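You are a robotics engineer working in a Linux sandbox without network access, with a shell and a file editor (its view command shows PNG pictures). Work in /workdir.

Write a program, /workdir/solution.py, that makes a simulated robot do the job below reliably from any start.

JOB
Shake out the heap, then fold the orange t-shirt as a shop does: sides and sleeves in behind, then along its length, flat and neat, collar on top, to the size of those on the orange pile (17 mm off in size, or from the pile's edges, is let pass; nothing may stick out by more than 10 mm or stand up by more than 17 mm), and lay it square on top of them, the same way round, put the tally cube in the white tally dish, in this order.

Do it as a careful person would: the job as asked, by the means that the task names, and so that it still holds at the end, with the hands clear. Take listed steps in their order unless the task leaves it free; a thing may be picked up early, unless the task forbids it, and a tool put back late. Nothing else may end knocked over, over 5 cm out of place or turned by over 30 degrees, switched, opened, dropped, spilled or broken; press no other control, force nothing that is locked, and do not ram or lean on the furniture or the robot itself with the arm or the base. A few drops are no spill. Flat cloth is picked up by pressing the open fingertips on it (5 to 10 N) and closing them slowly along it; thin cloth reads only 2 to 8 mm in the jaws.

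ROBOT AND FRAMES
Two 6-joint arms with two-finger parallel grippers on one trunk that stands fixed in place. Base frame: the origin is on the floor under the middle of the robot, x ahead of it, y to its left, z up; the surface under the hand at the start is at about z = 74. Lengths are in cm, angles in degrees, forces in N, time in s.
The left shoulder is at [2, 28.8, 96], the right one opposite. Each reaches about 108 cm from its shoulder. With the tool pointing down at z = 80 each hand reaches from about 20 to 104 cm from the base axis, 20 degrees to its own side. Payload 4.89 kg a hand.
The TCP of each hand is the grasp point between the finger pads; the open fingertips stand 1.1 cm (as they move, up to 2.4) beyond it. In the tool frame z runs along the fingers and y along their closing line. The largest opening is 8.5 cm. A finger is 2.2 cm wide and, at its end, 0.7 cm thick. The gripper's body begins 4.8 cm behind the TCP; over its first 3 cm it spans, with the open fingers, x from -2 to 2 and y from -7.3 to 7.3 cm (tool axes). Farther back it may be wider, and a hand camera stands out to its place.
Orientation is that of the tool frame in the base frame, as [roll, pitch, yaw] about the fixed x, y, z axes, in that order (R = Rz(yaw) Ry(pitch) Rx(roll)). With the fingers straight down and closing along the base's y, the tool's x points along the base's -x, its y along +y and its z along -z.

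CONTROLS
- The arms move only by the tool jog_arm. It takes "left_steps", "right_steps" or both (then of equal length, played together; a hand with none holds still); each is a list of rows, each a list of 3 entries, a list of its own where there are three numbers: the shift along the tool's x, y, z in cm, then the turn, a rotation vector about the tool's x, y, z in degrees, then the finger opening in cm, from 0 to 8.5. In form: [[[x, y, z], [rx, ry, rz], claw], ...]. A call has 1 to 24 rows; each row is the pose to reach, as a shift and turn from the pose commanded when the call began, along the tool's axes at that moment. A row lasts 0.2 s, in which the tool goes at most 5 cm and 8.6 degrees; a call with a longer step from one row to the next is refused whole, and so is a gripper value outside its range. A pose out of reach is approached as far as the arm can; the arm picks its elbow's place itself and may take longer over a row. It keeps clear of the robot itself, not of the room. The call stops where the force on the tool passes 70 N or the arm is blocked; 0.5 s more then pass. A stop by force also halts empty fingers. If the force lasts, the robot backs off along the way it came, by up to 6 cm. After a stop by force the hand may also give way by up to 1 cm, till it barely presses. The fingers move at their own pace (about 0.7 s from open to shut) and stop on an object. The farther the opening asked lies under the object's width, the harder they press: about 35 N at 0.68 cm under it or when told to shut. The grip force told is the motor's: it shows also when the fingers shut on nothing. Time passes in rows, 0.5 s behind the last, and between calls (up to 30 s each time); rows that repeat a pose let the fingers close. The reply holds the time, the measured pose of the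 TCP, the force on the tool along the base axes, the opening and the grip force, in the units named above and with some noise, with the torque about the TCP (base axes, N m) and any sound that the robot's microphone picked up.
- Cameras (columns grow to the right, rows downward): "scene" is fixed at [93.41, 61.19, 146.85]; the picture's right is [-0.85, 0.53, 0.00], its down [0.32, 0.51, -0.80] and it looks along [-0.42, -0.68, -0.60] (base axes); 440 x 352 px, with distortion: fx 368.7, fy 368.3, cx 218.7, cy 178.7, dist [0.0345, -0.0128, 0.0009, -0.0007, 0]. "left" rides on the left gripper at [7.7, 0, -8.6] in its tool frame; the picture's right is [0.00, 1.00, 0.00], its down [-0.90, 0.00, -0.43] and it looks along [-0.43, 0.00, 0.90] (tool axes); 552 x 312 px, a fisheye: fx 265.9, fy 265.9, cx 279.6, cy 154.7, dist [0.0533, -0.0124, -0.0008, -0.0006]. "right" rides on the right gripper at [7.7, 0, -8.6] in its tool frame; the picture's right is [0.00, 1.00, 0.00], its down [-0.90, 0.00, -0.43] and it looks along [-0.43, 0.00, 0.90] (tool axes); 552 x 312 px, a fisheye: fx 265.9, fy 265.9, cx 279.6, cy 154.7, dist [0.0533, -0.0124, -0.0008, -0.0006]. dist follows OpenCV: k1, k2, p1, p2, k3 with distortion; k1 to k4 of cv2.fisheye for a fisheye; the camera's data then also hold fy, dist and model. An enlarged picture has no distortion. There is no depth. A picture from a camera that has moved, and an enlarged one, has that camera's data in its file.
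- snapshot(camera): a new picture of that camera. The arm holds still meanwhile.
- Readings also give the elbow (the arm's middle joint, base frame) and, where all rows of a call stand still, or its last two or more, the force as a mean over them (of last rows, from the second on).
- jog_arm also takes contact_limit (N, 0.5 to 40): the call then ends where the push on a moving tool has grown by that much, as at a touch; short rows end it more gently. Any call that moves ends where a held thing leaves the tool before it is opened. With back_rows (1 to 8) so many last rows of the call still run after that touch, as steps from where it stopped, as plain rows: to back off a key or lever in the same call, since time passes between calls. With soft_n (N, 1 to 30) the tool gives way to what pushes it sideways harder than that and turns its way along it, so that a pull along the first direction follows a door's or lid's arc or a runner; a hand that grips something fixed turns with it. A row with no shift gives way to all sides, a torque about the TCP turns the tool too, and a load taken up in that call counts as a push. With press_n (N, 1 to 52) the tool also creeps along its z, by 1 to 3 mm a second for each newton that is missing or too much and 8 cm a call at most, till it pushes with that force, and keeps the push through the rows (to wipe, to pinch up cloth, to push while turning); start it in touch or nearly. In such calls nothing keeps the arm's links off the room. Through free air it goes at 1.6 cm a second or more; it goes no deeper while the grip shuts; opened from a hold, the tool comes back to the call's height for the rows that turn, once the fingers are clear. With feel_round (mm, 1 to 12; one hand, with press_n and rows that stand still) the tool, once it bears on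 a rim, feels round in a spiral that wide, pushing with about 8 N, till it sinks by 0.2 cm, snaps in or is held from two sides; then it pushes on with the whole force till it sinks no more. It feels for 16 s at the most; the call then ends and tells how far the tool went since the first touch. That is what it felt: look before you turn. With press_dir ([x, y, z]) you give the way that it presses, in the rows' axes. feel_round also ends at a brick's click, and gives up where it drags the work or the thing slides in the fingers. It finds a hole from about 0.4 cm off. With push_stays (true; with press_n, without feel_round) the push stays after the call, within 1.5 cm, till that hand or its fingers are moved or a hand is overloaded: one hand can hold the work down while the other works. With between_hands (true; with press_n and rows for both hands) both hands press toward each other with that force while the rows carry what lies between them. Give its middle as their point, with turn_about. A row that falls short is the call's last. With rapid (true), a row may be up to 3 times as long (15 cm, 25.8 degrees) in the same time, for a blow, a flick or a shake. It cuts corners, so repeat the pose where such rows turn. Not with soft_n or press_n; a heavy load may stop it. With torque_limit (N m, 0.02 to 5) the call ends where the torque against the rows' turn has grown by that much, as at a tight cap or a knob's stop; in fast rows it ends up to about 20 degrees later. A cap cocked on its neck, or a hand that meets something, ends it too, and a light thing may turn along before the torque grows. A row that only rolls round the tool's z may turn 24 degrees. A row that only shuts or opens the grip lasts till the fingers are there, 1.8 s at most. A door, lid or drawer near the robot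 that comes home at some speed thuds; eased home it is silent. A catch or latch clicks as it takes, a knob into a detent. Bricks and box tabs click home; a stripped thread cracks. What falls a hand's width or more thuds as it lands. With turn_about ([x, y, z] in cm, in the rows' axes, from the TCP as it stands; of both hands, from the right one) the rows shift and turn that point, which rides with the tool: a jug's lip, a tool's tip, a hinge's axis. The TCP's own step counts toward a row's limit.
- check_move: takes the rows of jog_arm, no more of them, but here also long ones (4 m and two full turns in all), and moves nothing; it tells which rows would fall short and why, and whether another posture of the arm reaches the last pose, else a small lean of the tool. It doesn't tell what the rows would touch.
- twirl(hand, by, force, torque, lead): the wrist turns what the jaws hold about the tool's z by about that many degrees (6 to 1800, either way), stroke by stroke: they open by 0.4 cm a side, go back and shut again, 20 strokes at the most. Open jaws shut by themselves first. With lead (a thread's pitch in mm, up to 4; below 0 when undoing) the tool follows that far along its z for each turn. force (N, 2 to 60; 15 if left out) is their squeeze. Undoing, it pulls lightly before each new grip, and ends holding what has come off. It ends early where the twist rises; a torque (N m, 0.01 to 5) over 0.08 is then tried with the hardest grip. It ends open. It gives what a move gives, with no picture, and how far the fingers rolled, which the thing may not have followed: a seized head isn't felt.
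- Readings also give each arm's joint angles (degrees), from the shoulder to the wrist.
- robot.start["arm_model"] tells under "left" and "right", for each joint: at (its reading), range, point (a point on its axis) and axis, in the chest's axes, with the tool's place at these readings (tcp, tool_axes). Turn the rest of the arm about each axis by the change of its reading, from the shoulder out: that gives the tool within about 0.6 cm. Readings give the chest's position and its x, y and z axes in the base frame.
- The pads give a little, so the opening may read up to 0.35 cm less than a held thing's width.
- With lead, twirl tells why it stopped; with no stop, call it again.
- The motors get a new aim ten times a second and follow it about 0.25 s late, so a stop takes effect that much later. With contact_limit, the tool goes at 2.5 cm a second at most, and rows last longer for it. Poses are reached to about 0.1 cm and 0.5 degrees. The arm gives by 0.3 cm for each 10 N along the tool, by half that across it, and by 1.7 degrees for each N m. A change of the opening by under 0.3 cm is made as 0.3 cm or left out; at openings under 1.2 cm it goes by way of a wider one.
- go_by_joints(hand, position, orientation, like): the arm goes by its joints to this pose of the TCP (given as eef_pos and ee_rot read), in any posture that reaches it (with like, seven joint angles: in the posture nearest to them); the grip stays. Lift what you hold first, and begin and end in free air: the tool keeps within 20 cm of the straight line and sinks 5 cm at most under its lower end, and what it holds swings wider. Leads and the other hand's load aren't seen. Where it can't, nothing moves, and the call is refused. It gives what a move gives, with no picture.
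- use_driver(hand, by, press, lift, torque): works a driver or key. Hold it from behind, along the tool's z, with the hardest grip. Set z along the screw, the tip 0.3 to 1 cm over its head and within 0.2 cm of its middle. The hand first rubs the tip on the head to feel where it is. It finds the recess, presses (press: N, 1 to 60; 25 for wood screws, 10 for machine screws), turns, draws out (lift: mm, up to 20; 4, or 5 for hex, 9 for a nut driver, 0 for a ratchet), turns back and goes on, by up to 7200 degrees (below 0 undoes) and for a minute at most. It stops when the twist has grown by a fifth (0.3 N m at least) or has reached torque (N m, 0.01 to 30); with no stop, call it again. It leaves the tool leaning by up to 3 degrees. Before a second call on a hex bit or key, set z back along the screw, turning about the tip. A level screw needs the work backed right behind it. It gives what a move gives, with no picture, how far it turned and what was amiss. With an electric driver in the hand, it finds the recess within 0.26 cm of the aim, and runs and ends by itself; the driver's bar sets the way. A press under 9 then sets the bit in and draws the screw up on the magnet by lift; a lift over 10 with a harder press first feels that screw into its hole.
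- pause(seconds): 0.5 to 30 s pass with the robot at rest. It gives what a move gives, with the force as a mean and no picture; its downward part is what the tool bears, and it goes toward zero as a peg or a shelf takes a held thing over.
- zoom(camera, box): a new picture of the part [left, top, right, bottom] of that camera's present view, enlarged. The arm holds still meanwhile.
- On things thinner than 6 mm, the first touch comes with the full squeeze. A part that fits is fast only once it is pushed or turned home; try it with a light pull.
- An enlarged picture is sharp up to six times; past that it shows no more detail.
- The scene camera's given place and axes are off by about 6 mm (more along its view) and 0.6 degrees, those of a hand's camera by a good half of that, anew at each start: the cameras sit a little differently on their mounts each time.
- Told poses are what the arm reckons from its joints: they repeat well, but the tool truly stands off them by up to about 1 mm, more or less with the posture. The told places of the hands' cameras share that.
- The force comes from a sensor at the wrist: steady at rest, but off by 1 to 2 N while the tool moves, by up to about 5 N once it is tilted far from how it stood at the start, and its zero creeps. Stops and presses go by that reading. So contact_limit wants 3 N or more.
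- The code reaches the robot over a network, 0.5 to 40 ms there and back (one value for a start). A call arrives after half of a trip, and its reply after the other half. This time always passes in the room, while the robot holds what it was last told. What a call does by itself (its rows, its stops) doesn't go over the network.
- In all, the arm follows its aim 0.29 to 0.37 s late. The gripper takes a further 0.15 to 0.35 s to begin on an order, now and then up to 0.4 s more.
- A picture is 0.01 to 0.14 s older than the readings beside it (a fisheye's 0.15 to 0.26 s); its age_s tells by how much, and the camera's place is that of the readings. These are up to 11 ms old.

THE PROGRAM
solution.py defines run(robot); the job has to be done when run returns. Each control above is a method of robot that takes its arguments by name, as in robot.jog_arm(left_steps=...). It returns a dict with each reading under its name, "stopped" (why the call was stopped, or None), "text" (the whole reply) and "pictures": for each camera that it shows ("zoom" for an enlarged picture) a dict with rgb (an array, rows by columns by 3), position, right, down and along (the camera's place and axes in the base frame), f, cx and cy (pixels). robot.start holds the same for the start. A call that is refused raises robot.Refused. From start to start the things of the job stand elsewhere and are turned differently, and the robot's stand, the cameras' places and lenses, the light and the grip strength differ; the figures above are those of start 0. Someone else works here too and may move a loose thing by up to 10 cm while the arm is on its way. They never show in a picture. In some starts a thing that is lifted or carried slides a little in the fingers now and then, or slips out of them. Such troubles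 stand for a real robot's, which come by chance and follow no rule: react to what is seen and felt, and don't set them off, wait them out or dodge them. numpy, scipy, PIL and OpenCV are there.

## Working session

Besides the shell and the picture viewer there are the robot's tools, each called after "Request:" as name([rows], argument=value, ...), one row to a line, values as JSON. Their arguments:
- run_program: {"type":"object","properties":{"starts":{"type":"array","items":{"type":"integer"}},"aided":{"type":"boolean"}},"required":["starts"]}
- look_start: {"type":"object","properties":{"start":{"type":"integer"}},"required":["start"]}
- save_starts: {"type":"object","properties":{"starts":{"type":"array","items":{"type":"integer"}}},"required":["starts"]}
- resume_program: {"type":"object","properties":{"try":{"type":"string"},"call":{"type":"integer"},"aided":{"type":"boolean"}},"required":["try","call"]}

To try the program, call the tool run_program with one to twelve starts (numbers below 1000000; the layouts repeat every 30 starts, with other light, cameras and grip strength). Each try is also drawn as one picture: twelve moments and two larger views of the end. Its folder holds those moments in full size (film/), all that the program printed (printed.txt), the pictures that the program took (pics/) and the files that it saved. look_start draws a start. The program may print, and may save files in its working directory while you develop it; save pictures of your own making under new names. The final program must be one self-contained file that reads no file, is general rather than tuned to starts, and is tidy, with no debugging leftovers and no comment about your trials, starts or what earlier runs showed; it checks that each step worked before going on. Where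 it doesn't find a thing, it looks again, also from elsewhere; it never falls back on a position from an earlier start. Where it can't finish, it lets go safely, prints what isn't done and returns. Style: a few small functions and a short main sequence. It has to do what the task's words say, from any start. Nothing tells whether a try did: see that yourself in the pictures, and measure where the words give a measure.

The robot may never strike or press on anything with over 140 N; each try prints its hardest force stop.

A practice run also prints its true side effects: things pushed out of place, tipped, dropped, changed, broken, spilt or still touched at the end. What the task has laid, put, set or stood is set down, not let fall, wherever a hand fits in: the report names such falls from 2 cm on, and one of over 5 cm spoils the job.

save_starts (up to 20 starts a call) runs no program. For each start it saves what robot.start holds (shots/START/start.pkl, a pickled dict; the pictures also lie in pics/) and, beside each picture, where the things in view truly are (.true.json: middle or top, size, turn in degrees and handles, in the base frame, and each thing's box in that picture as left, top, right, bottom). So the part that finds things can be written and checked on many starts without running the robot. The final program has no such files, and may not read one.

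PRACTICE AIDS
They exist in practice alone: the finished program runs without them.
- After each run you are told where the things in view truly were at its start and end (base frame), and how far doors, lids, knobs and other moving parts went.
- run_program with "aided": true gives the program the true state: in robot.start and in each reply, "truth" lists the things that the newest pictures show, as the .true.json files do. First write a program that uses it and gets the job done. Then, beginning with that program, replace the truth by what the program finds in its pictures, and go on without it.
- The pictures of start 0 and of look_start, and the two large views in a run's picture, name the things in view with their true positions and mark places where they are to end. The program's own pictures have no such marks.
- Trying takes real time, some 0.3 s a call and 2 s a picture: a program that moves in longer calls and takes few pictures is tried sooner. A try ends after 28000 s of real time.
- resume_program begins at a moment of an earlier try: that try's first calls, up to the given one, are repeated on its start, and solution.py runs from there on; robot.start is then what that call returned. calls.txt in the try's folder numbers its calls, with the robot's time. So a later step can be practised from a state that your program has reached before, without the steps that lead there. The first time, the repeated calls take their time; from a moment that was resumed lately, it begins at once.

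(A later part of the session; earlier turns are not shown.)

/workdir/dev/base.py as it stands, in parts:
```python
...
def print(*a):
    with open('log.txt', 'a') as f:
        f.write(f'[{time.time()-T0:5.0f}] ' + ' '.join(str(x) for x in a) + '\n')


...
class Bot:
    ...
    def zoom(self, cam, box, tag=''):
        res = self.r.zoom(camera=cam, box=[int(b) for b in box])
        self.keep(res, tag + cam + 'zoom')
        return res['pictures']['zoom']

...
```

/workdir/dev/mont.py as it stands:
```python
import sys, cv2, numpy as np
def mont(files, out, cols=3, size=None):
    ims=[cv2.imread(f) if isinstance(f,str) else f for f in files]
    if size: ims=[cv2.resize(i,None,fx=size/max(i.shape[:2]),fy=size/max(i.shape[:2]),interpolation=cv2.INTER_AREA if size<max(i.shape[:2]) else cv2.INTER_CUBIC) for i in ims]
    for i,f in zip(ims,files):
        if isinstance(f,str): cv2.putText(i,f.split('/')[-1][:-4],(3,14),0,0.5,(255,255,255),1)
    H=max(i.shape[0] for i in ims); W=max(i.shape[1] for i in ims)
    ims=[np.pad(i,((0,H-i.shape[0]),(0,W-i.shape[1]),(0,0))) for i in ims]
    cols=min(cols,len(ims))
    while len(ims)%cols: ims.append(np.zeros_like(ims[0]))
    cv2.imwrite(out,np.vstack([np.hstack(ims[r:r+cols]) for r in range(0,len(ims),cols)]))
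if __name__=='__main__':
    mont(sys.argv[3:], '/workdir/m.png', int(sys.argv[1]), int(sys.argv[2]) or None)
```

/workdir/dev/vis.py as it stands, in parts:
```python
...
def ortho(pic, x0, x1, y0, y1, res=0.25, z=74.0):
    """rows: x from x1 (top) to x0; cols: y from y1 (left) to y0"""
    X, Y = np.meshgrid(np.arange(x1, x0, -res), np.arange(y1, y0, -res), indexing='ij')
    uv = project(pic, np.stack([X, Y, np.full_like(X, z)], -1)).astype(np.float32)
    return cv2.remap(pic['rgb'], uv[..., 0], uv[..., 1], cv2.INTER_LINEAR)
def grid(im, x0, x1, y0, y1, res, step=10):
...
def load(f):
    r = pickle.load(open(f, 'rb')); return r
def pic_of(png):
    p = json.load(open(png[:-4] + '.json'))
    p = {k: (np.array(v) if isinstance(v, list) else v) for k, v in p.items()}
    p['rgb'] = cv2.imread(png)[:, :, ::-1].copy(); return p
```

View /workdir/m.png

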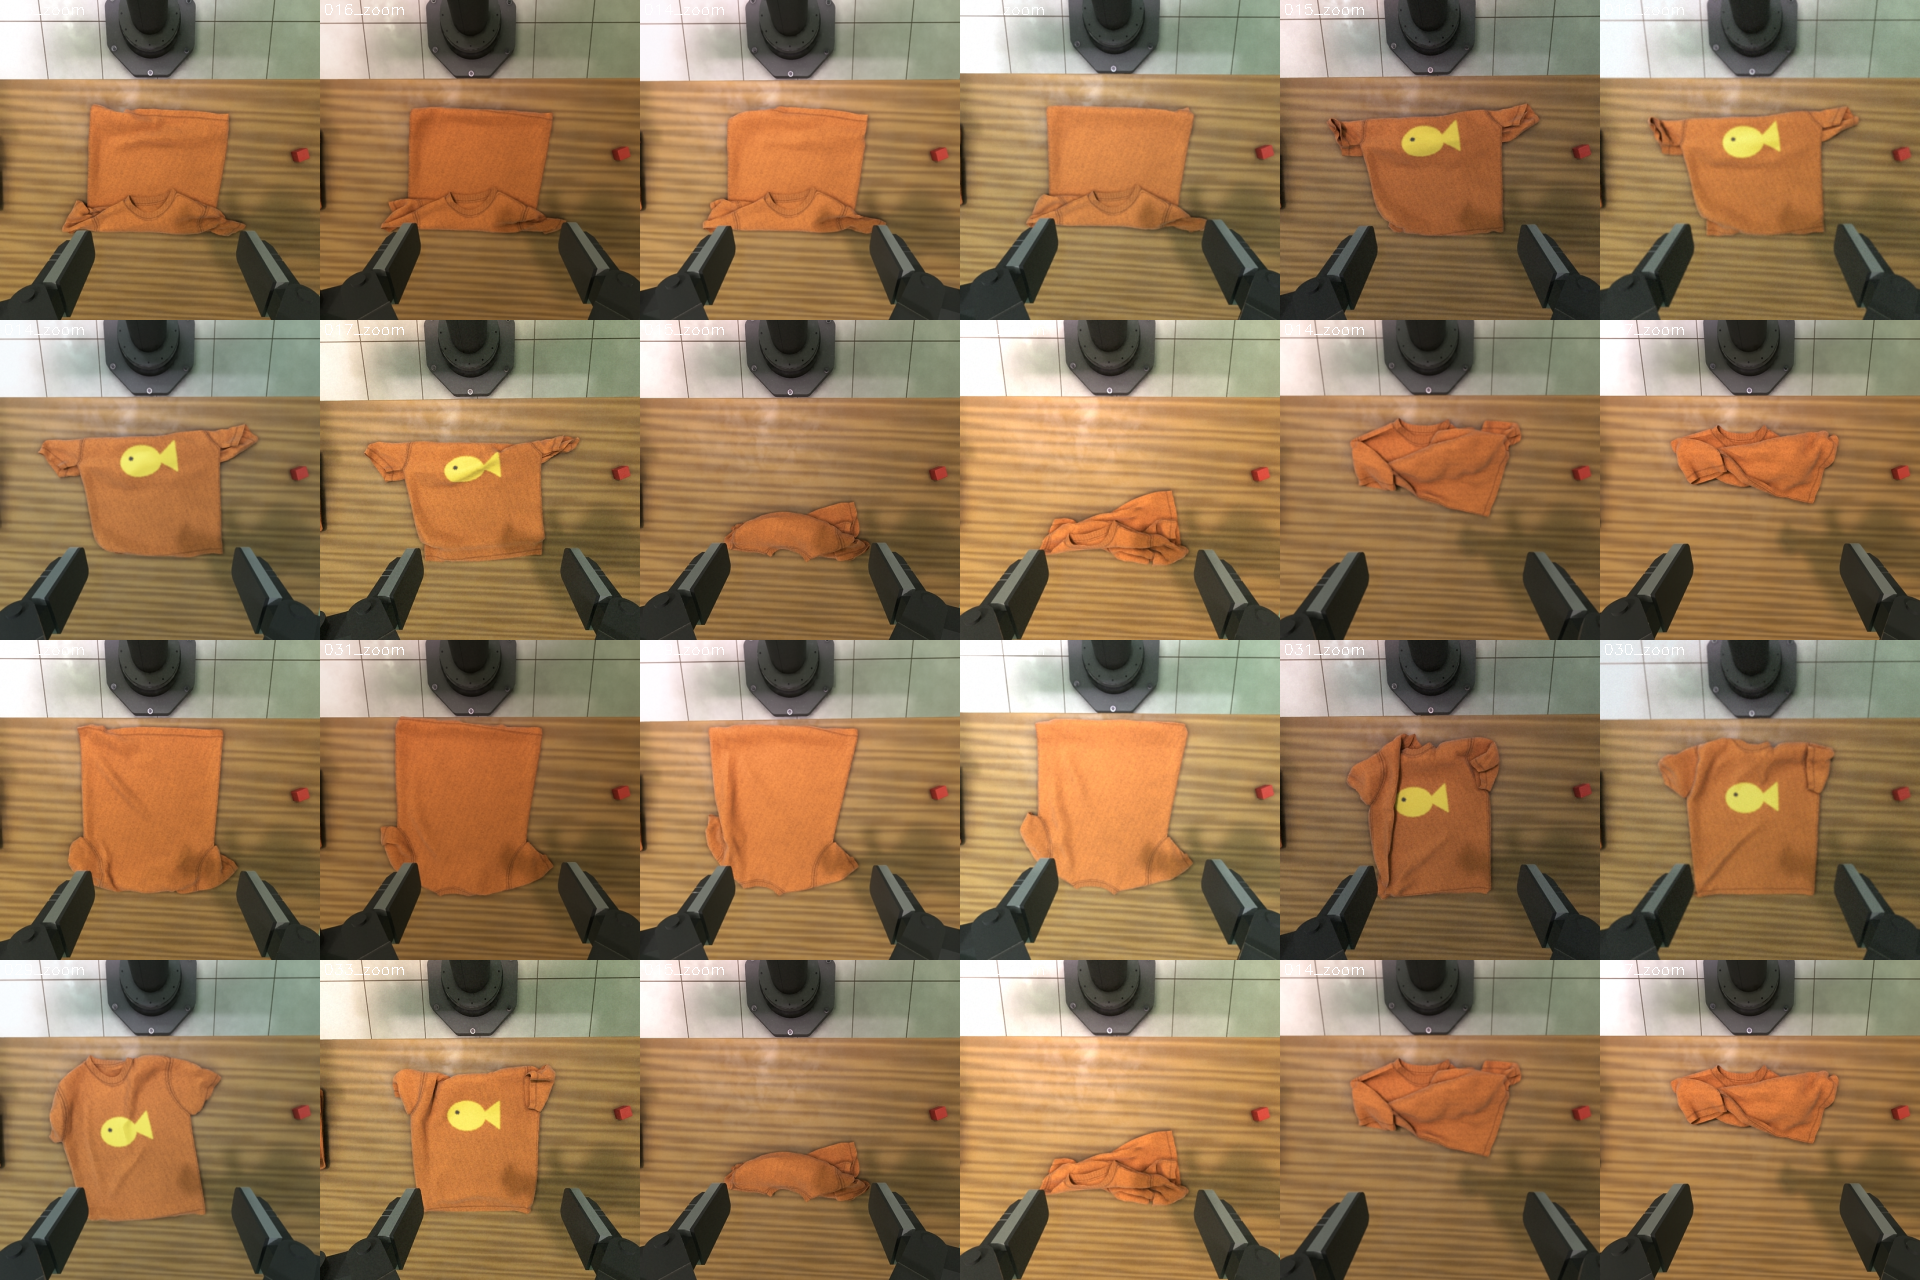

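```bash
cd /workdir/dev && cat > top.py <<'EOF'
import sys, glob
from vis import *
from mont import mont
def top(png, B, res, step=5):
    o=ortho(pic_of(png),*B,res=res,z=74.4)
    o=grid(o,*B,res,step)[:,:,::-1].copy()
    cv2.putText(o,png.split('/')[-3][4:]+' '+png.split('/')[-1][:3],(40,14),0,0.5,(255,255,255),1)
    return o
def zooms(run, s): return sorted(glob.glob(f'/workdir/runs/{run}_start{s}/pics/*zoom.png'))
EOF
python3 - <<'EOF'
from top import *
B=(40,92,-26,34)
ims=[top(zooms('007',s)[k],B,0.1) for s,k in ((12,0),(102,0),(192,1),(12,1),(42,1),(102,1))]
mont(ims,'/workdir/m.png',3)
EOF
cut -c1-190 ../runs/007_start72/log.txt; grep -E "closed|press|down" ../runs/007_start{12,42,102}/log.txt -h | cut -c1-180
```

```text
[    0] begin 16:42:04
[    0] variant 2
[   17] down t 3.1 l [59.64, 17.07, 76.56] [-179.9, 0.2, 126.3] F[-0.1, 0.3, 6.8] w4.0 g1.1 r [64.75, -3.33, 76.62] [179.7, 0.1, 163.1] F[-0.4, 0.8, 8.0] w4.04 g1.1
[  163] closed t 10.9 l [59.66, 16.96, 76.71] [179.9, 0.2, 126.0] F[-0.5, -0.9, 7.7] w0.36 g10.1 r [64.81, -3.33, 76.7] [179.4, 0.0, 163.2] F[0.6, 2.0, 6.6] w0.24 g40.7
[  268] up t 15.6 l [50.04, 25.5, 114.03] [179.8, -0.1, 90.2] F[-0.1, -0.9, -0.9] w0.32 g9.3 r [49.96, -17.53, 113.94] [179.9, 0.0, -90.0] F[-0.3, 0.9, -1.2] w0.24 g41.1
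[  293] taut t 17.4 l [50.05, 25.65, 114.0] [179.9, -0.2, 90.2] F[0.0, -1.1, -0.4] w0.32 g9.0 r [49.9, -17.7, 113.96] [180.0, 0.0, -90.0] F[0.0, 1.3, -0.9] w0.24 g41.0
[  295] taut {'centre': [50.1, 4.1, 101.4], 'own_corners': [[50.2, -8.3, 80.7], [50.8, 21.2, 83.5], [50.0, 26.6, 112.2], [50.1, -18.2, 110.3]], 'neck': [49.4, 3.5, 102.6], 'top_z': 113.5, 'l
[  357] laid t 20.9 l [79.84, 25.19, 77.52] [-154.9, 0.2, 89.7] F[1.0, -2.2, 1.3] w0.32 g9.5 r [80.07, -17.35, 77.65] [155.3, -0.2, -89.9] F[-0.3, 0.7, -1.3] w0.24 g40.5
[  358] laid {'centre': [69.1, 4.0, 74.9], 'own_corners': [[53.9, -7.2, 74.1], [51.6, 21.2, 74.2], [79.0, 26.1, 75.8], [77.8, -17.9, 74.9]], 'neck': [70.1, 3.4, 74.6], 'top_z': 77.8, 'lies_o
[  413] one {'centre': [69.1, 4.1, 74.8], 'own_corners': [[54.0, -7.2, 74.1], [51.6, 21.2, 74.2], [77.7, 26.4, 74.9], [77.1, -17.4, 75.0]], 'neck': [70.0, 3.5, 74.6], 'top_z': 76.9, 'lies_op
[  424] down t 31.8 l [51.28, 21.14, 76.38] [179.7, 0.1, 94.9] F[-0.7, 0.3, 5.4] w4.04 g0.4 r [53.62, -7.22, 76.44] [179.8, 0.0, -85.1] F[-0.7, -0.5, 4.0] w4.04 g0.3
[  519] closed t 37.5 l [51.29, 21.12, 76.59] [179.9, 0.0, 94.7] F[0.6, -0.3, 8.4] w0.16 g41.2 r [53.68, -7.19, 76.61] [-179.6, 0.3, -85.2] F[0.4, 0.5, 4.7] w0.56 g41.4
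[  562] up t 41.4 l [72.17, 18.18, 120.93] [155.1, -0.1, 90.2] F[0.0, 1.3, -1.3] w0.16 g40.6 r [71.96, -10.31, 120.96] [-155.2, -0.1, -89.9] F[0.1, 0.7, 0.7] w0.56 g40.8
[  573] taut t 42.9 l [72.05, 18.57, 121.0] [155.1, -0.1, 90.2] F[0.2, 1.1, -1.0] w0.16 g40.5 r [72.01, -10.43, 120.97] [-155.1, -0.1, -89.9] F[0.1, 1.5, 0.7] w0.56 g40.3
[  575] taut {'centre': [73.6, -0.4, 100.6], 'own_corners': [[72.9, -9.9, 119.2], [72.9, 18.9, 119.2], [72.6, 18.2, 85.1], [71.2, -14.6, 93.2]], 'neck': [72.5, -4.5, 81.9], 'top_z': 120.6, '
[  610] laid t 47.4 l [46.09, 18.39, 77.43] [149.9, -0.1, 89.9] F[0.3, 1.7, -0.9] w0.16 g40.8 r [46.02, -10.15, 77.48] [-149.7, 0.3, -89.9] F[1.0, 0.5, 1.3] w0.56 g40.7
[  611] laid {'centre': [65.5, -0.2, 74.7], 'own_corners': [[47.2, -9.5, 75.7], [47.1, 18.7, 75.7], [79.0, 19.1, 74.8], [68.9, -11.9, 74.7]], 'neck': [84.7, -4.5, 74.2], 'top_z': 77.8, 'lies
[  629] two {'centre': [65.5, -0.2, 74.7], 'own_corners': [[47.6, -9.7, 75.2], [46.7, 18.8, 75.2], [79.0, 19.1, 74.8], [68.9, -11.9, 74.7]], 'neck': [84.7, -4.5, 74.2], 'top_z': 77.8, 'lies_
[  629] end t 53.7 l [63.7, 6.96, 112.97] [180.0, -11.8, 179.9] F[-0.3, -0.7, 0.0] w8.52 g0.1 r [49.92, -34.89, 99.96] [179.8, 0.0, 179.8] F[-0.3, 0.4, -0.5] w2.96 g0.0
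[   15] down t 3.1 l [59.61, 16.93, 76.86] [-180.0, 0.1, 126.2] F[0.2, -0.3, 0.4] w3.97 g0.2 r [64.72, -3.41, 76.95] [179.9, 0.1, 163.1] F[0.2, 0.1, 1.0] w4.0 g0.0
[   38] press t 4.3 l [59.64, 16.95, 76.61] [-179.8, 0.2, 126.1] F[-0.5, 0.5, 6.6] w4.0 g0.9 r [64.76, -3.41, 76.77] [179.7, 0.2, 163.1] F[0.2, -0.2, 4.4] w4.0 g0.4
[   73] closed t 6.0 l [59.62, 16.86, 76.76] [-179.9, 0.2, 126.1] F[-1.4, -1.2, 6.8] w0.29 g41.1 r [64.8, -3.38, 76.75] [180.0, 0.2, 163.1] F[-1.5, -0.1, 8.4] w0.19 g40.7
[  304] down t 26.3 l [50.93, 21.44, 76.99] [-179.7, 0.0, 86.5] F[0.4, 0.3, 0.2] w4.0 g0.0 r [49.22, -8.48, 76.81] [179.9, -0.2, -93.3] F[-0.1, 0.2, 0.6] w4.03 g0.1
[  319] press t 27.5 l [50.93, 21.45, 76.44] [-179.9, 0.1, 86.5] F[0.6, 0.1, 5.3] w4.0 g1.1 r [49.27, -8.48, 76.41] [-179.7, -0.1, -93.3] F[0.0, -0.6, 7.3] w4.06 g1.2
[  347] closed t 29.2 l [50.96, 21.47, 76.61] [179.9, 0.2, 86.5] F[1.5, -0.7, 5.9] w0.16 g41.1 r [49.3, -8.43, 76.62] [-179.7, 0.1, -93.5] F[2.2, 0.7, 7.1] w0.32 g40.4
[   16] down t 3.1 l [59.65, 17.02, 76.57] [-179.9, 0.0, 125.9] F[-1.7, 0.8, 7.8] w4.0 g1.1 r [64.83, -3.33, 76.6] [179.8, -0.2, 163.3] F[-1.0, 0.8, 8.3] w4.05 g1.7
[  159] closed t 10.3 l [59.67, 16.93, 76.68] [179.9, 0.3, 126.2] F[-0.7, -1.9, 7.5] w0.36 g13.0 r [64.78, -3.35, 76.7] [179.6, 0.0, 163.3] F[0.5, 1.3, 6.8] w0.24 g33.9
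[  461] down t 33.9 l [50.9, 22.31, 76.38] [-179.6, 0.0, 89.9] F[-0.5, 0.3, 5.6] w4.05 g0.3 r [50.94, -8.97, 76.45] [179.9, 0.0, -89.9] F[-0.4, -0.2, 2.1] w4.05 g0.1
[  564] closed t 41.8 l [50.96, 22.29, 76.55] [-179.7, 0.1, 89.9] F[1.3, -1.1, 2.9] w0.24 g5.5 r [51.01, -9.0, 76.6] [-179.8, 0.2, -89.9] F[0.3, -0.1, 2.9] w0.41 g33.8
[   13] down t 2.8 l [59.6, 16.91, 76.89] [-179.8, 0.1, 126.3] F[0.2, -0.5, 0.3] w2.99 g0.0 r [64.74, -3.38, 76.99] [179.8, 0.0, 163.1] F[0.4, 0.1, 0.9] w2.99 g0.8
[   32] press t 4.0 l [59.63, 16.9, 76.63] [-179.7, 0.1, 126.3] F[-0.7, 0.4, 7.3] w3.03 g0.6 r [64.76, -3.35, 76.84] [179.6, 0.0, 163.1] F[-0.1, -0.3, 5.2] w2.99 g0.3
[   61] closed t 5.6 l [59.62, 16.85, 76.65] [179.8, 0.2, 126.2] F[0.0, -1.3, 7.1] w0.24 g34.8 r [64.82, -3.3, 76.72] [179.8, -0.1, 163.1] F[0.2, 1.0, 6.9] w0.2 g34.7
[  325] down t 29.1 l [51.26, 20.07, 76.99] [180.0, 0.0, 92.5] F[-0.2, -0.4, 0.6] w2.99 g0.1 r [52.78, -9.68, 76.8] [-179.8, 0.1, -87.4] F[-0.4, 0.1, 0.6] w3.03 g0.5
[  343] press t 30.3 l [51.33, 20.11, 76.65] [179.7, 0.1, 92.5] F[0.3, 0.3, 6.8] w2.99 g0.6 r [52.83, -9.67, 76.61] [-179.7, 0.2, -87.4] F[-0.8, -0.3, 7.2] w3.03 g0.7
[  376] closed t 31.8 l [51.4, 20.12, 76.73] [179.7, -0.2, 92.6] F[2.1, -0.4, 6.9] w0.2 g34.5 r [52.87, -9.67, 76.71] [-179.6, 0.2, -87.5] F[0.8, 0.8, 6.0] w0.65 g23.2
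```

View /workdir/m.png

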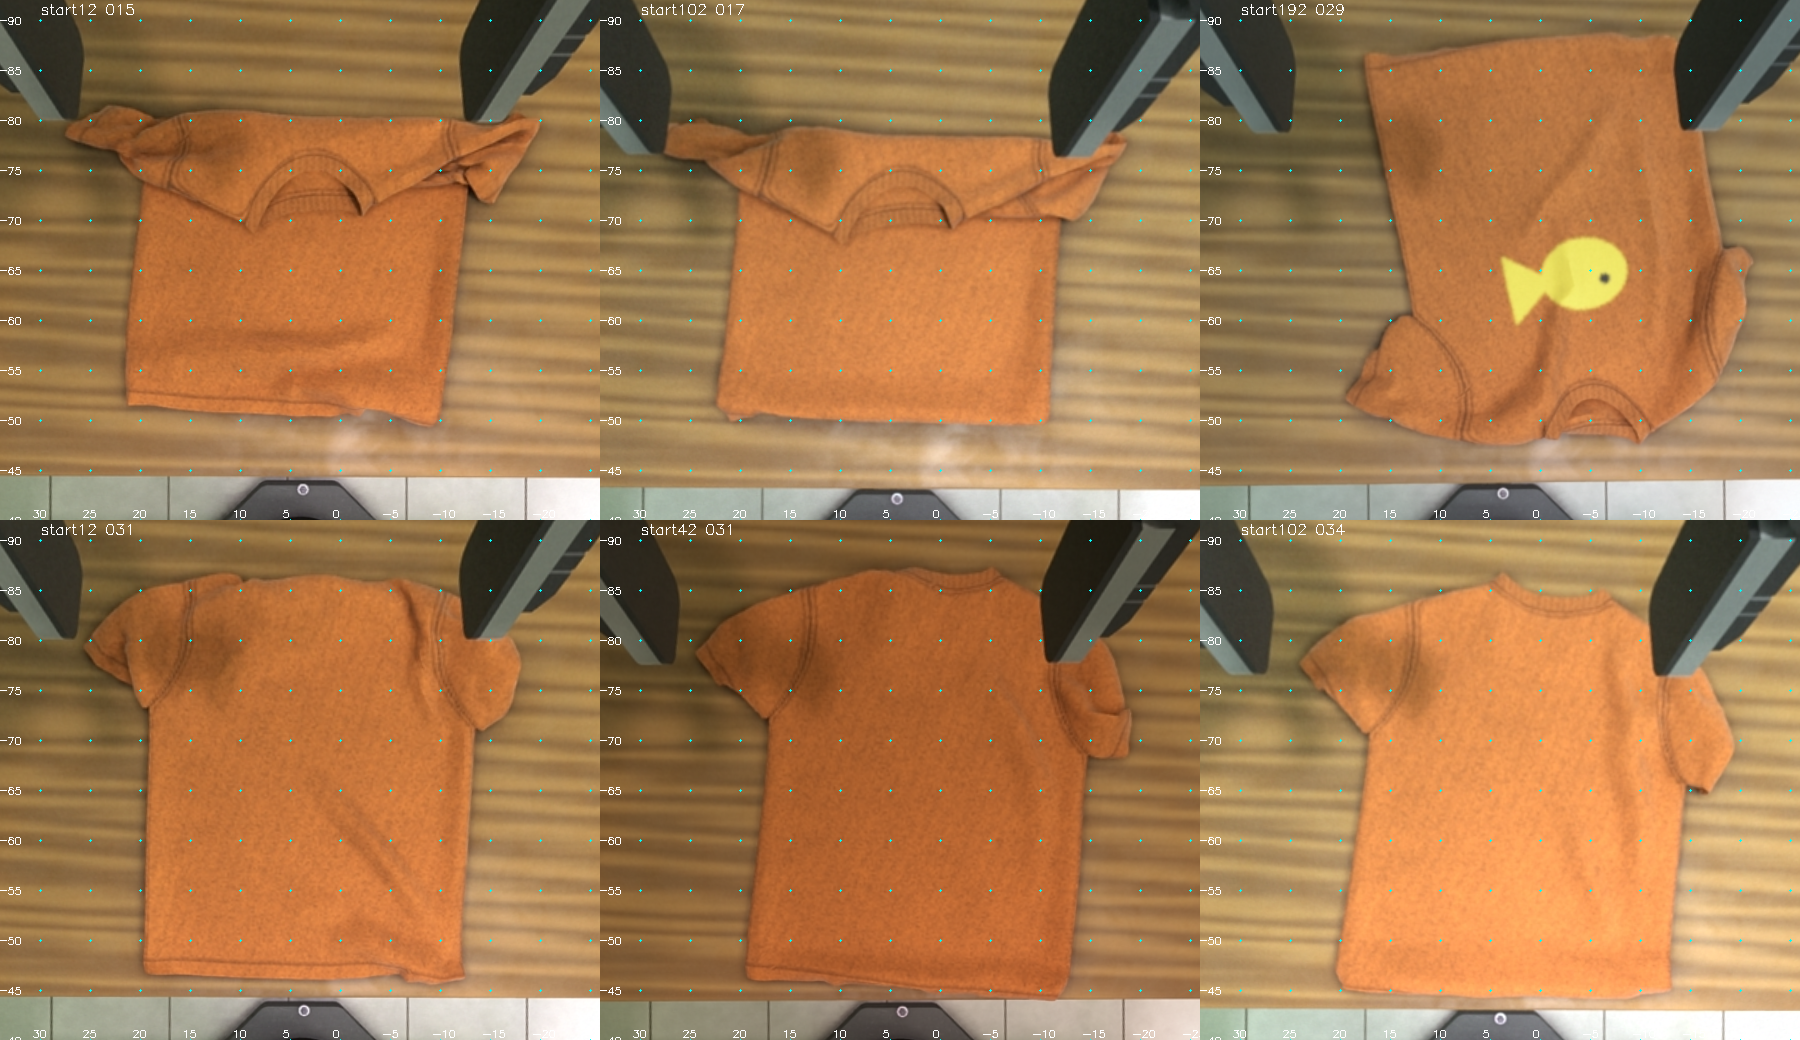

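```bash
cd /workdir/dev && python3 - <<'EOF'
from top import *
B=(40,92,-40,44)
ims=[]
for s in (12,42,132,192,312,342):
    p=pic_of(zooms('007',s)[0])
    o=ortho(p,*B,res=0.2,z=74.4).astype(np.float32)
    o=cv2.GaussianBlur(o,(0,0),1.0)+4
    R,G,Bl=o[...,0],o[...,1],o[...,2]
    hue=(G-Bl)/np.maximum(R-Bl,1)
    lr=np.log(R/G)
    lb=np.log(G/Bl)
    f=lambda a,lo,hi: cv2.applyColorMap(np.clip((a-lo)/(hi-lo)*255,0,255).astype(np.uint8),cv2.COLORMAP_TURBO)
    ims+=[o.clip(0,255).astype(np.uint8)[:,:,::-1].copy(),f(hue,0.2,0.9),f(lr,0.0,0.8),f(lr-0.4*lb,-0.1,0.5)]
mont(ims,'/workdir/m.png',4)
EOF
```

```text
(no output)
```

View /workdir/m.png

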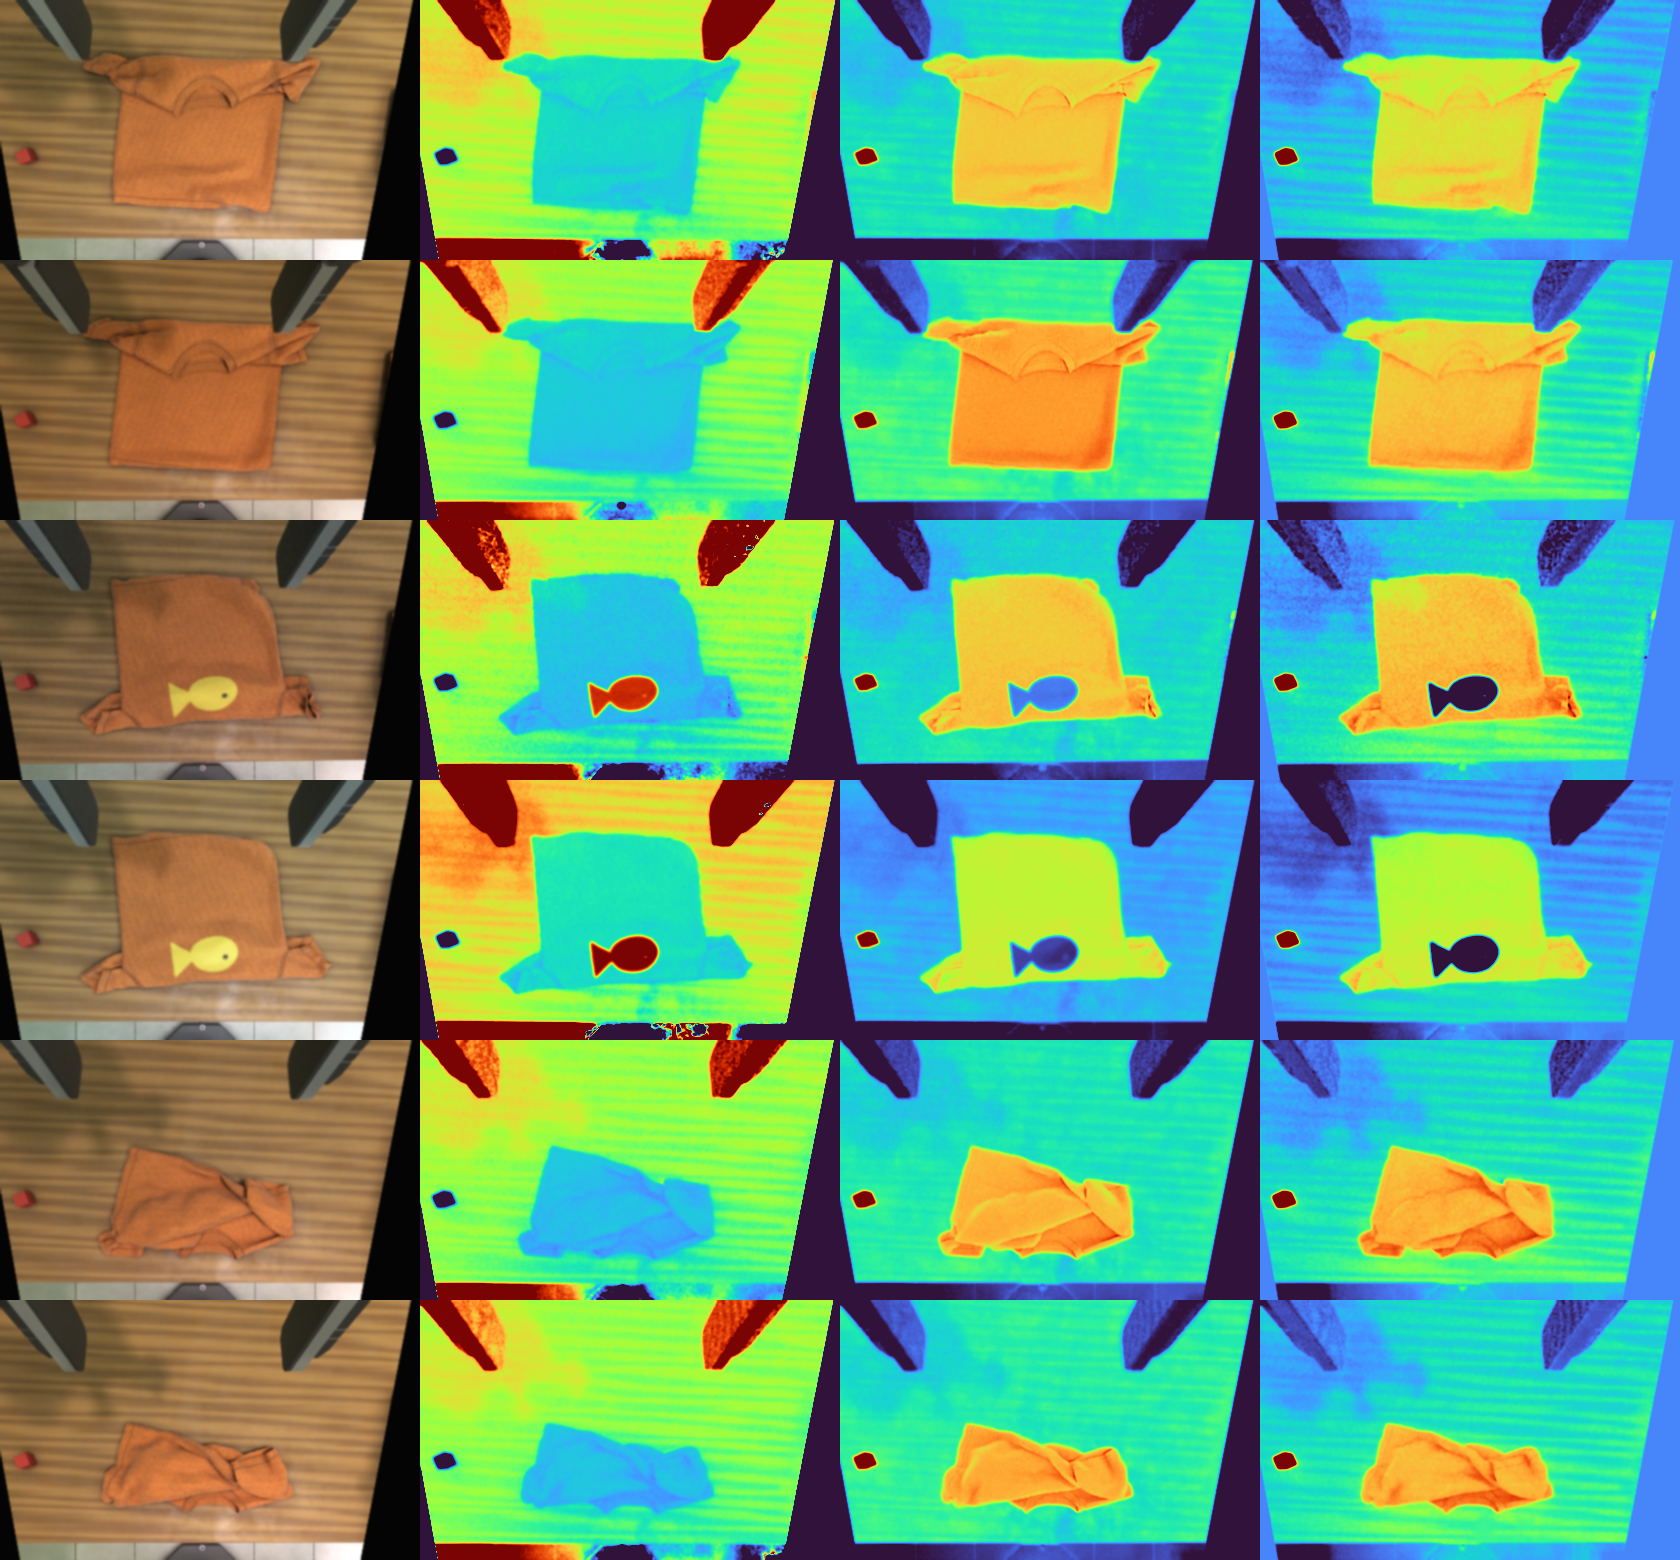

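```bash
cd /workdir/dev && cat > core.py <<'EOF'
import numpy as np
import cv2
from scipy import ndimage, optimize
from scipy.spatial.transform import Rotation

TABLE = 74.0
HANDS = ('left', 'right')
SIDE = {'left': 1.0, 'right': -1.0}
TIP = 2.3
CELL = 0.15


def unit(v):
    v = np.asarray(v, float)
    return v / max(np.linalg.norm(v), 1e-9)


def heading(deg):
    return np.array([np.cos(np.radians(deg)), np.sin(np.radians(deg))])


def angle(v):
    return np.degrees(np.arctan2(v[1], v[0]))


def left_of(v):
    return np.array([-v[1], v[0]])


def wrap(deg, about=0.0, period=360.0):
    return (deg - about + period / 2) % period - period / 2 + about


def pose(xy, height, yaw=0.0, lean=(0.0, 0.0), grip=0.0):
    return np.array([xy[0], xy[1], height, yaw, lean[0], lean[1], grip], float)


def frame(p):
    axes = (Rotation.from_rotvec([p[5], -p[4], 0], degrees=True)
            * Rotation.from_euler('z', p[3], degrees=True)).as_matrix() @ np.diag([-1.0, 1.0, -1.0])
    return np.array([p[0], p[1], TABLE + p[2]]) - TIP * axes[:, 2], axes


def read_pose(hand, reading):
    axes = Rotation.from_euler('xyz', reading[hand + '_ee_rot'], degrees=True).as_matrix()
    tip = np.array(reading[hand + '_eef_pos']) + TIP * axes[:, 2]
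    lean = unit(axes[:2, 2]) * np.degrees(np.arccos(min(1.0, -axes[2, 2])))
    level = Rotation.from_rotvec([-lean[1], lean[0], 0], degrees=True).as_matrix() @ axes
    yaw = wrap(angle(-level[:2, 0]), -SIDE[hand] * reading[hand + '_joint angles'][0])
    return pose(tip, tip[2] - TABLE, yaw, lean, reading[hand + '_width'])


def spare_reach(hand, p):
    tcp, axes = frame(p)
    wrist = tcp - 24.2 * axes[:, 2] - [6.0, 42.0 * SIDE[hand], 96.0]
    rho = max(np.hypot(wrist[0], wrist[1]), 13.4)
    across = np.append(left_of(heading(angle(wrist) + SIDE[hand] * np.degrees(np.arcsin(13.3 / rho)))), 0.0)
    span = np.linalg.norm(wrist + 13.3 * SIDE[hand] * across - 10.0 * unit(np.cross(axes[:, 2], across)))
    return min(81.7 - span, span - 16.0)


class Arms:
    def __init__(self, robot):
        self.robot = robot
        self.reading = robot.start
        self.at = {h: read_pose(h, robot.start) for h in HANDS}
        for h in HANDS:
            if robot.start[h + '_gripper_force'] > 4 and robot.start[h + '_width'] < 2:
                self.at[h][6] = 0.0

    def rows(self, ways, speed):
        rows = {h: [] for h in ways}
        now = {h: self.at[h] for h in ways}
        for k in range(max(map(len, ways.values()))):
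            goal = {h: w[min(k, len(w) - 1)] for h, w in ways.items()}
            count = 1
            for h in ways:
                d = goal[h] - now[h]
                lean = np.linalg.norm(d[4:6])
                count = max(count, (np.linalg.norm(d[:3]) + TIP * np.radians(lean)) / speed,
                            np.hypot(d[3], lean) / 7.5, (abs(d[3]) + lean) / 8.5)
            count = int(np.ceil(count))
            for h in ways:
                for i in range(1, count + 1):
                    row = now[h] + (goal[h] - now[h]) * i / count
                    row[6] = goal[h][6]
                    rows[h].append(row)
            now = goal
        return rows

    def move(self, ways, speed=4.8, **options):
        rows = self.rows({h: np.atleast_2d(w) for h, w in ways.items()}, speed)
        for first in range(0, max(map(len, rows.values())), 24):
            steps = {}
            for h in rows:
                origin, axes = frame(self.at[h])
                steps[h + '_steps'] = []
                for row in rows[h][first:first + 24]:
                    tcp, turned = frame(row)
                    turn = Rotation.from_matrix(axes.T @ turned).as_rotvec(degrees=True)
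                    steps[h + '_steps'].append([(axes.T @ (tcp - origin)).tolist(), turn.tolist(), float(row[6])])
                    self.at[h] = row
            self.reading = self.robot.jog_arm(**steps, **options)
            for h in rows:
                told = read_pose(h, self.reading)
                if self.reading['stopped'] or 'press_n' in options or np.linalg.norm(told[:3] - self.at[h][:3]) > 1.0:
                    self.at[h] = np.append(told[:6], self.at[h][6])
            if self.reading['stopped']:
                return False
        return True

    def shifted(self, hand, xy=(0.0, 0.0), up=0.0, grip=None):
        p = self.at[hand] + [xy[0], xy[1], up, 0, 0, 0, 0]
        p[6] = p[6] if grip is None else grip
        return p

    def force(self, hand):
        return np.array(self.reading[hand + '_contact_force'])

    def width(self, hand):
        return self.reading[hand + '_width']


def project(picture, points):
    d = points - picture['position']
    depth = np.maximum(d @ picture['along'], 1e-3)
    return (picture['f'] * (d @ picture['right']) / depth + picture['cx'],
            picture['f'] * (d @ picture['down']) / depth + picture['cy'])


class TopView:
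    def __init__(self, picture, centre, half, height=0.4, cell=CELL):
        self.origin, self.cell = np.asarray(centre, float)[:2] - half, cell
        n = int(2 * half / cell)
        self.xy = self.origin + cell * np.moveaxis(np.indices((n, n)), 0, -1)
        u, v = project(picture, np.dstack([self.xy, np.full((n, n), TABLE + height)]))
        self.rgb = cv2.remap(picture['rgb'], u.astype(np.float32), v.astype(np.float32), cv2.INTER_LINEAR)
        r, g, b = np.moveaxis(cv2.GaussianBlur(self.rgb.astype(np.float32), (0, 0), 1.0) + 4, -1, 0)
        red = np.log(r / g)
        warm = (np.log(g / b) > 0.2) & (red > 0.05)
        counts, edges = np.histogram(red[warm], 50, (0.0, 1.0))
        counts = ndimage.gaussian_filter1d(counts.astype(float), 1.5)
        peaks = np.flatnonzero((counts == ndimage.maximum_filter1d(counts, 9)) & (counts > 0.3 * counts.max()))
        self.red = red - edges[peaks[0]] - 0.01
        self.orange = ndimage.binary_opening((self.red > 0.135) & (r > 25), iterations=2)

    def blobs(self, mask):
        labels, count = ndimage.label(mask)
        return [labels == k for k in range(1, count + 1)]

    def outline(self, mask):
        contours, _ = cv2.findContours(mask.astype(np.uint8), cv2.RETR_EXTERNAL, cv2.CHAIN_APPROX_NONE)
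        return self.origin + self.cell * max(contours, key=len)[:, 0, ::-1]

    def sample(self, image, xy):
        return ndimage.map_coordinates(image, np.moveaxis((xy - self.origin) / self.cell, -1, 0), order=1, mode='nearest')

    def cloth(self, near):
        big = [ndimage.binary_fill_holes(m) for m in self.blobs(self.orange) if m.sum() * self.cell ** 2 > 80]
        return min(big, key=lambda m: np.linalg.norm(self.xy[m].mean(0) - near))


def fit_hem(view, mask, width=32.0, depth=18.0):
    inside = (ndimage.distance_transform_edt(mask) - ndimage.distance_transform_edt(~mask)) * view.cell
    along, across = np.linspace(0, depth, 10), np.linspace(-width / 2, width / 2, 17)
    edge = np.vstack([np.c_[0 * across, across], np.c_[along, 0 * along + width / 2], np.c_[along, 0 * along - width / 2]])
    normal = np.vstack([[(1, 0)] * 17, [(0, -1)] * 10, [(0, 1)] * 10])

    def misfit(middle, deg):
        axes = np.array([heading(deg), left_of(heading(deg))])
        on = view.sample(inside, middle[..., None, :] + edge @ axes)
        within = view.sample(inside, middle[..., None, :] + (edge + 2 * normal) @ axes)
        return (np.minimum(np.abs(on), 3) + np.clip(-within, 0, 3)).mean(-1)

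    outline = view.outline(mask)[::6]
    table = np.array([misfit(outline, deg) for deg in range(0, 360, 5)])
    turn, spot = np.unravel_index(table.argmin(), table.shape)
    start = np.append(outline[spot], 5.0 * turn)
    best = optimize.minimize(lambda p: misfit(p[:2], p[2]), start, method='Nelder-Mead',
                             options=dict(initial_simplex=np.vstack([start, start + np.diag([1.0, 1.0, 3.0])]), xatol=0.05, fatol=0.005))
    return best.x[:2], heading(best.x[2]), best.fun


def hem_corners(view, mask, middle, up):
    outline = view.outline(mask)
    outline = outline[(outline - middle) @ up < 10]
    return [outline[np.argmax(outline @ (s * left_of(up) - up))] for s in (1, -1)]

EOF
cat > devhooks.py <<'EOF'
import time, pickle
T0 = time.time()
def log(*a):
    with open('log.txt', 'a') as f:
        f.write(f'[{time.time()-T0:4.0f}] ' + ' '.join(str(np.round(x, 2).tolist()) if isinstance(x, (np.ndarray, float)) else str(x) for x in a) + '\n')
def say(arms, tag):
    L = arms.reading
    log(tag, 't', L['t'], *[f"{h[0]} {np.round(read_pose(h, L)[:6], 1).tolist()} F{L[h+'_contact_force']} w{L[h+'_width']} g{L[h+'_gripper_force']}" for h in HANDS], L['stopped'] or '',
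        *[x for x in L['text'].split('\n') if 'reach' in x or 'clear' in x or 'sound' in x])
def truth(res, name='orange t-shirt'):
    return [x for x in res.get('truth', []) if x['name'] == name]
def tr(arms, tag, cam='scene'):
    t = truth(arms.robot.snapshot(camera=cam))
    log(tag, t and {k: t[0][k] for k in ('own_corners', 'neck', 'top_z', 'lies_open')})
    return t[0] if t else None

EOF
python3 - <<'EOF'
exec(open('core.py').read())
from top import *
import time
ims=[]
for s,k in ((12,0),(72,0),(132,0),(312,0),(12,1),(102,1),(132,1),(192,1)):
    p=pic_of(zooms('007',s)[k]); t=time.time()
    v=TopView(p,(66,4),32); m=v.cloth((66,4)); mid,up,f=fit_hem(v,m); cs=hem_corners(v,m,mid,up)
    print(s,mid,angle(up),f,m.sum()*CELL**2,time.time()-t)
    o=v.rgb[:,:,::-1].copy()
    P=lambda q: tuple(int(z) for z in ((q-v.origin)/v.cell)[::-1])
    for q in v.outline(m): o[P(q)[::-1]]=(255,0,0)
    cv2.line(o,P(mid),P(mid+up*20),(0,255,0)); [cv2.circle(o,P(c),4,(255,255,255)) for c in cs]
    ims.append(o[::-1,::-1].copy())
mont(ims,'/workdir/m.png',4,350)
s=load('../shots/0/start.pkl'); print(read_pose('left',s), frame(read_pose('left',s)))
print(spare_reach('left',pose((57.93,-6.3),127.83-2.3-74)))
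EOF
```

```text
Traceback (most recent call last):
  File "<stdin>", line 7, in <module>
  File "<string>", line 136, in __init__
ValueError: too many values to unpack (expected 2)
```

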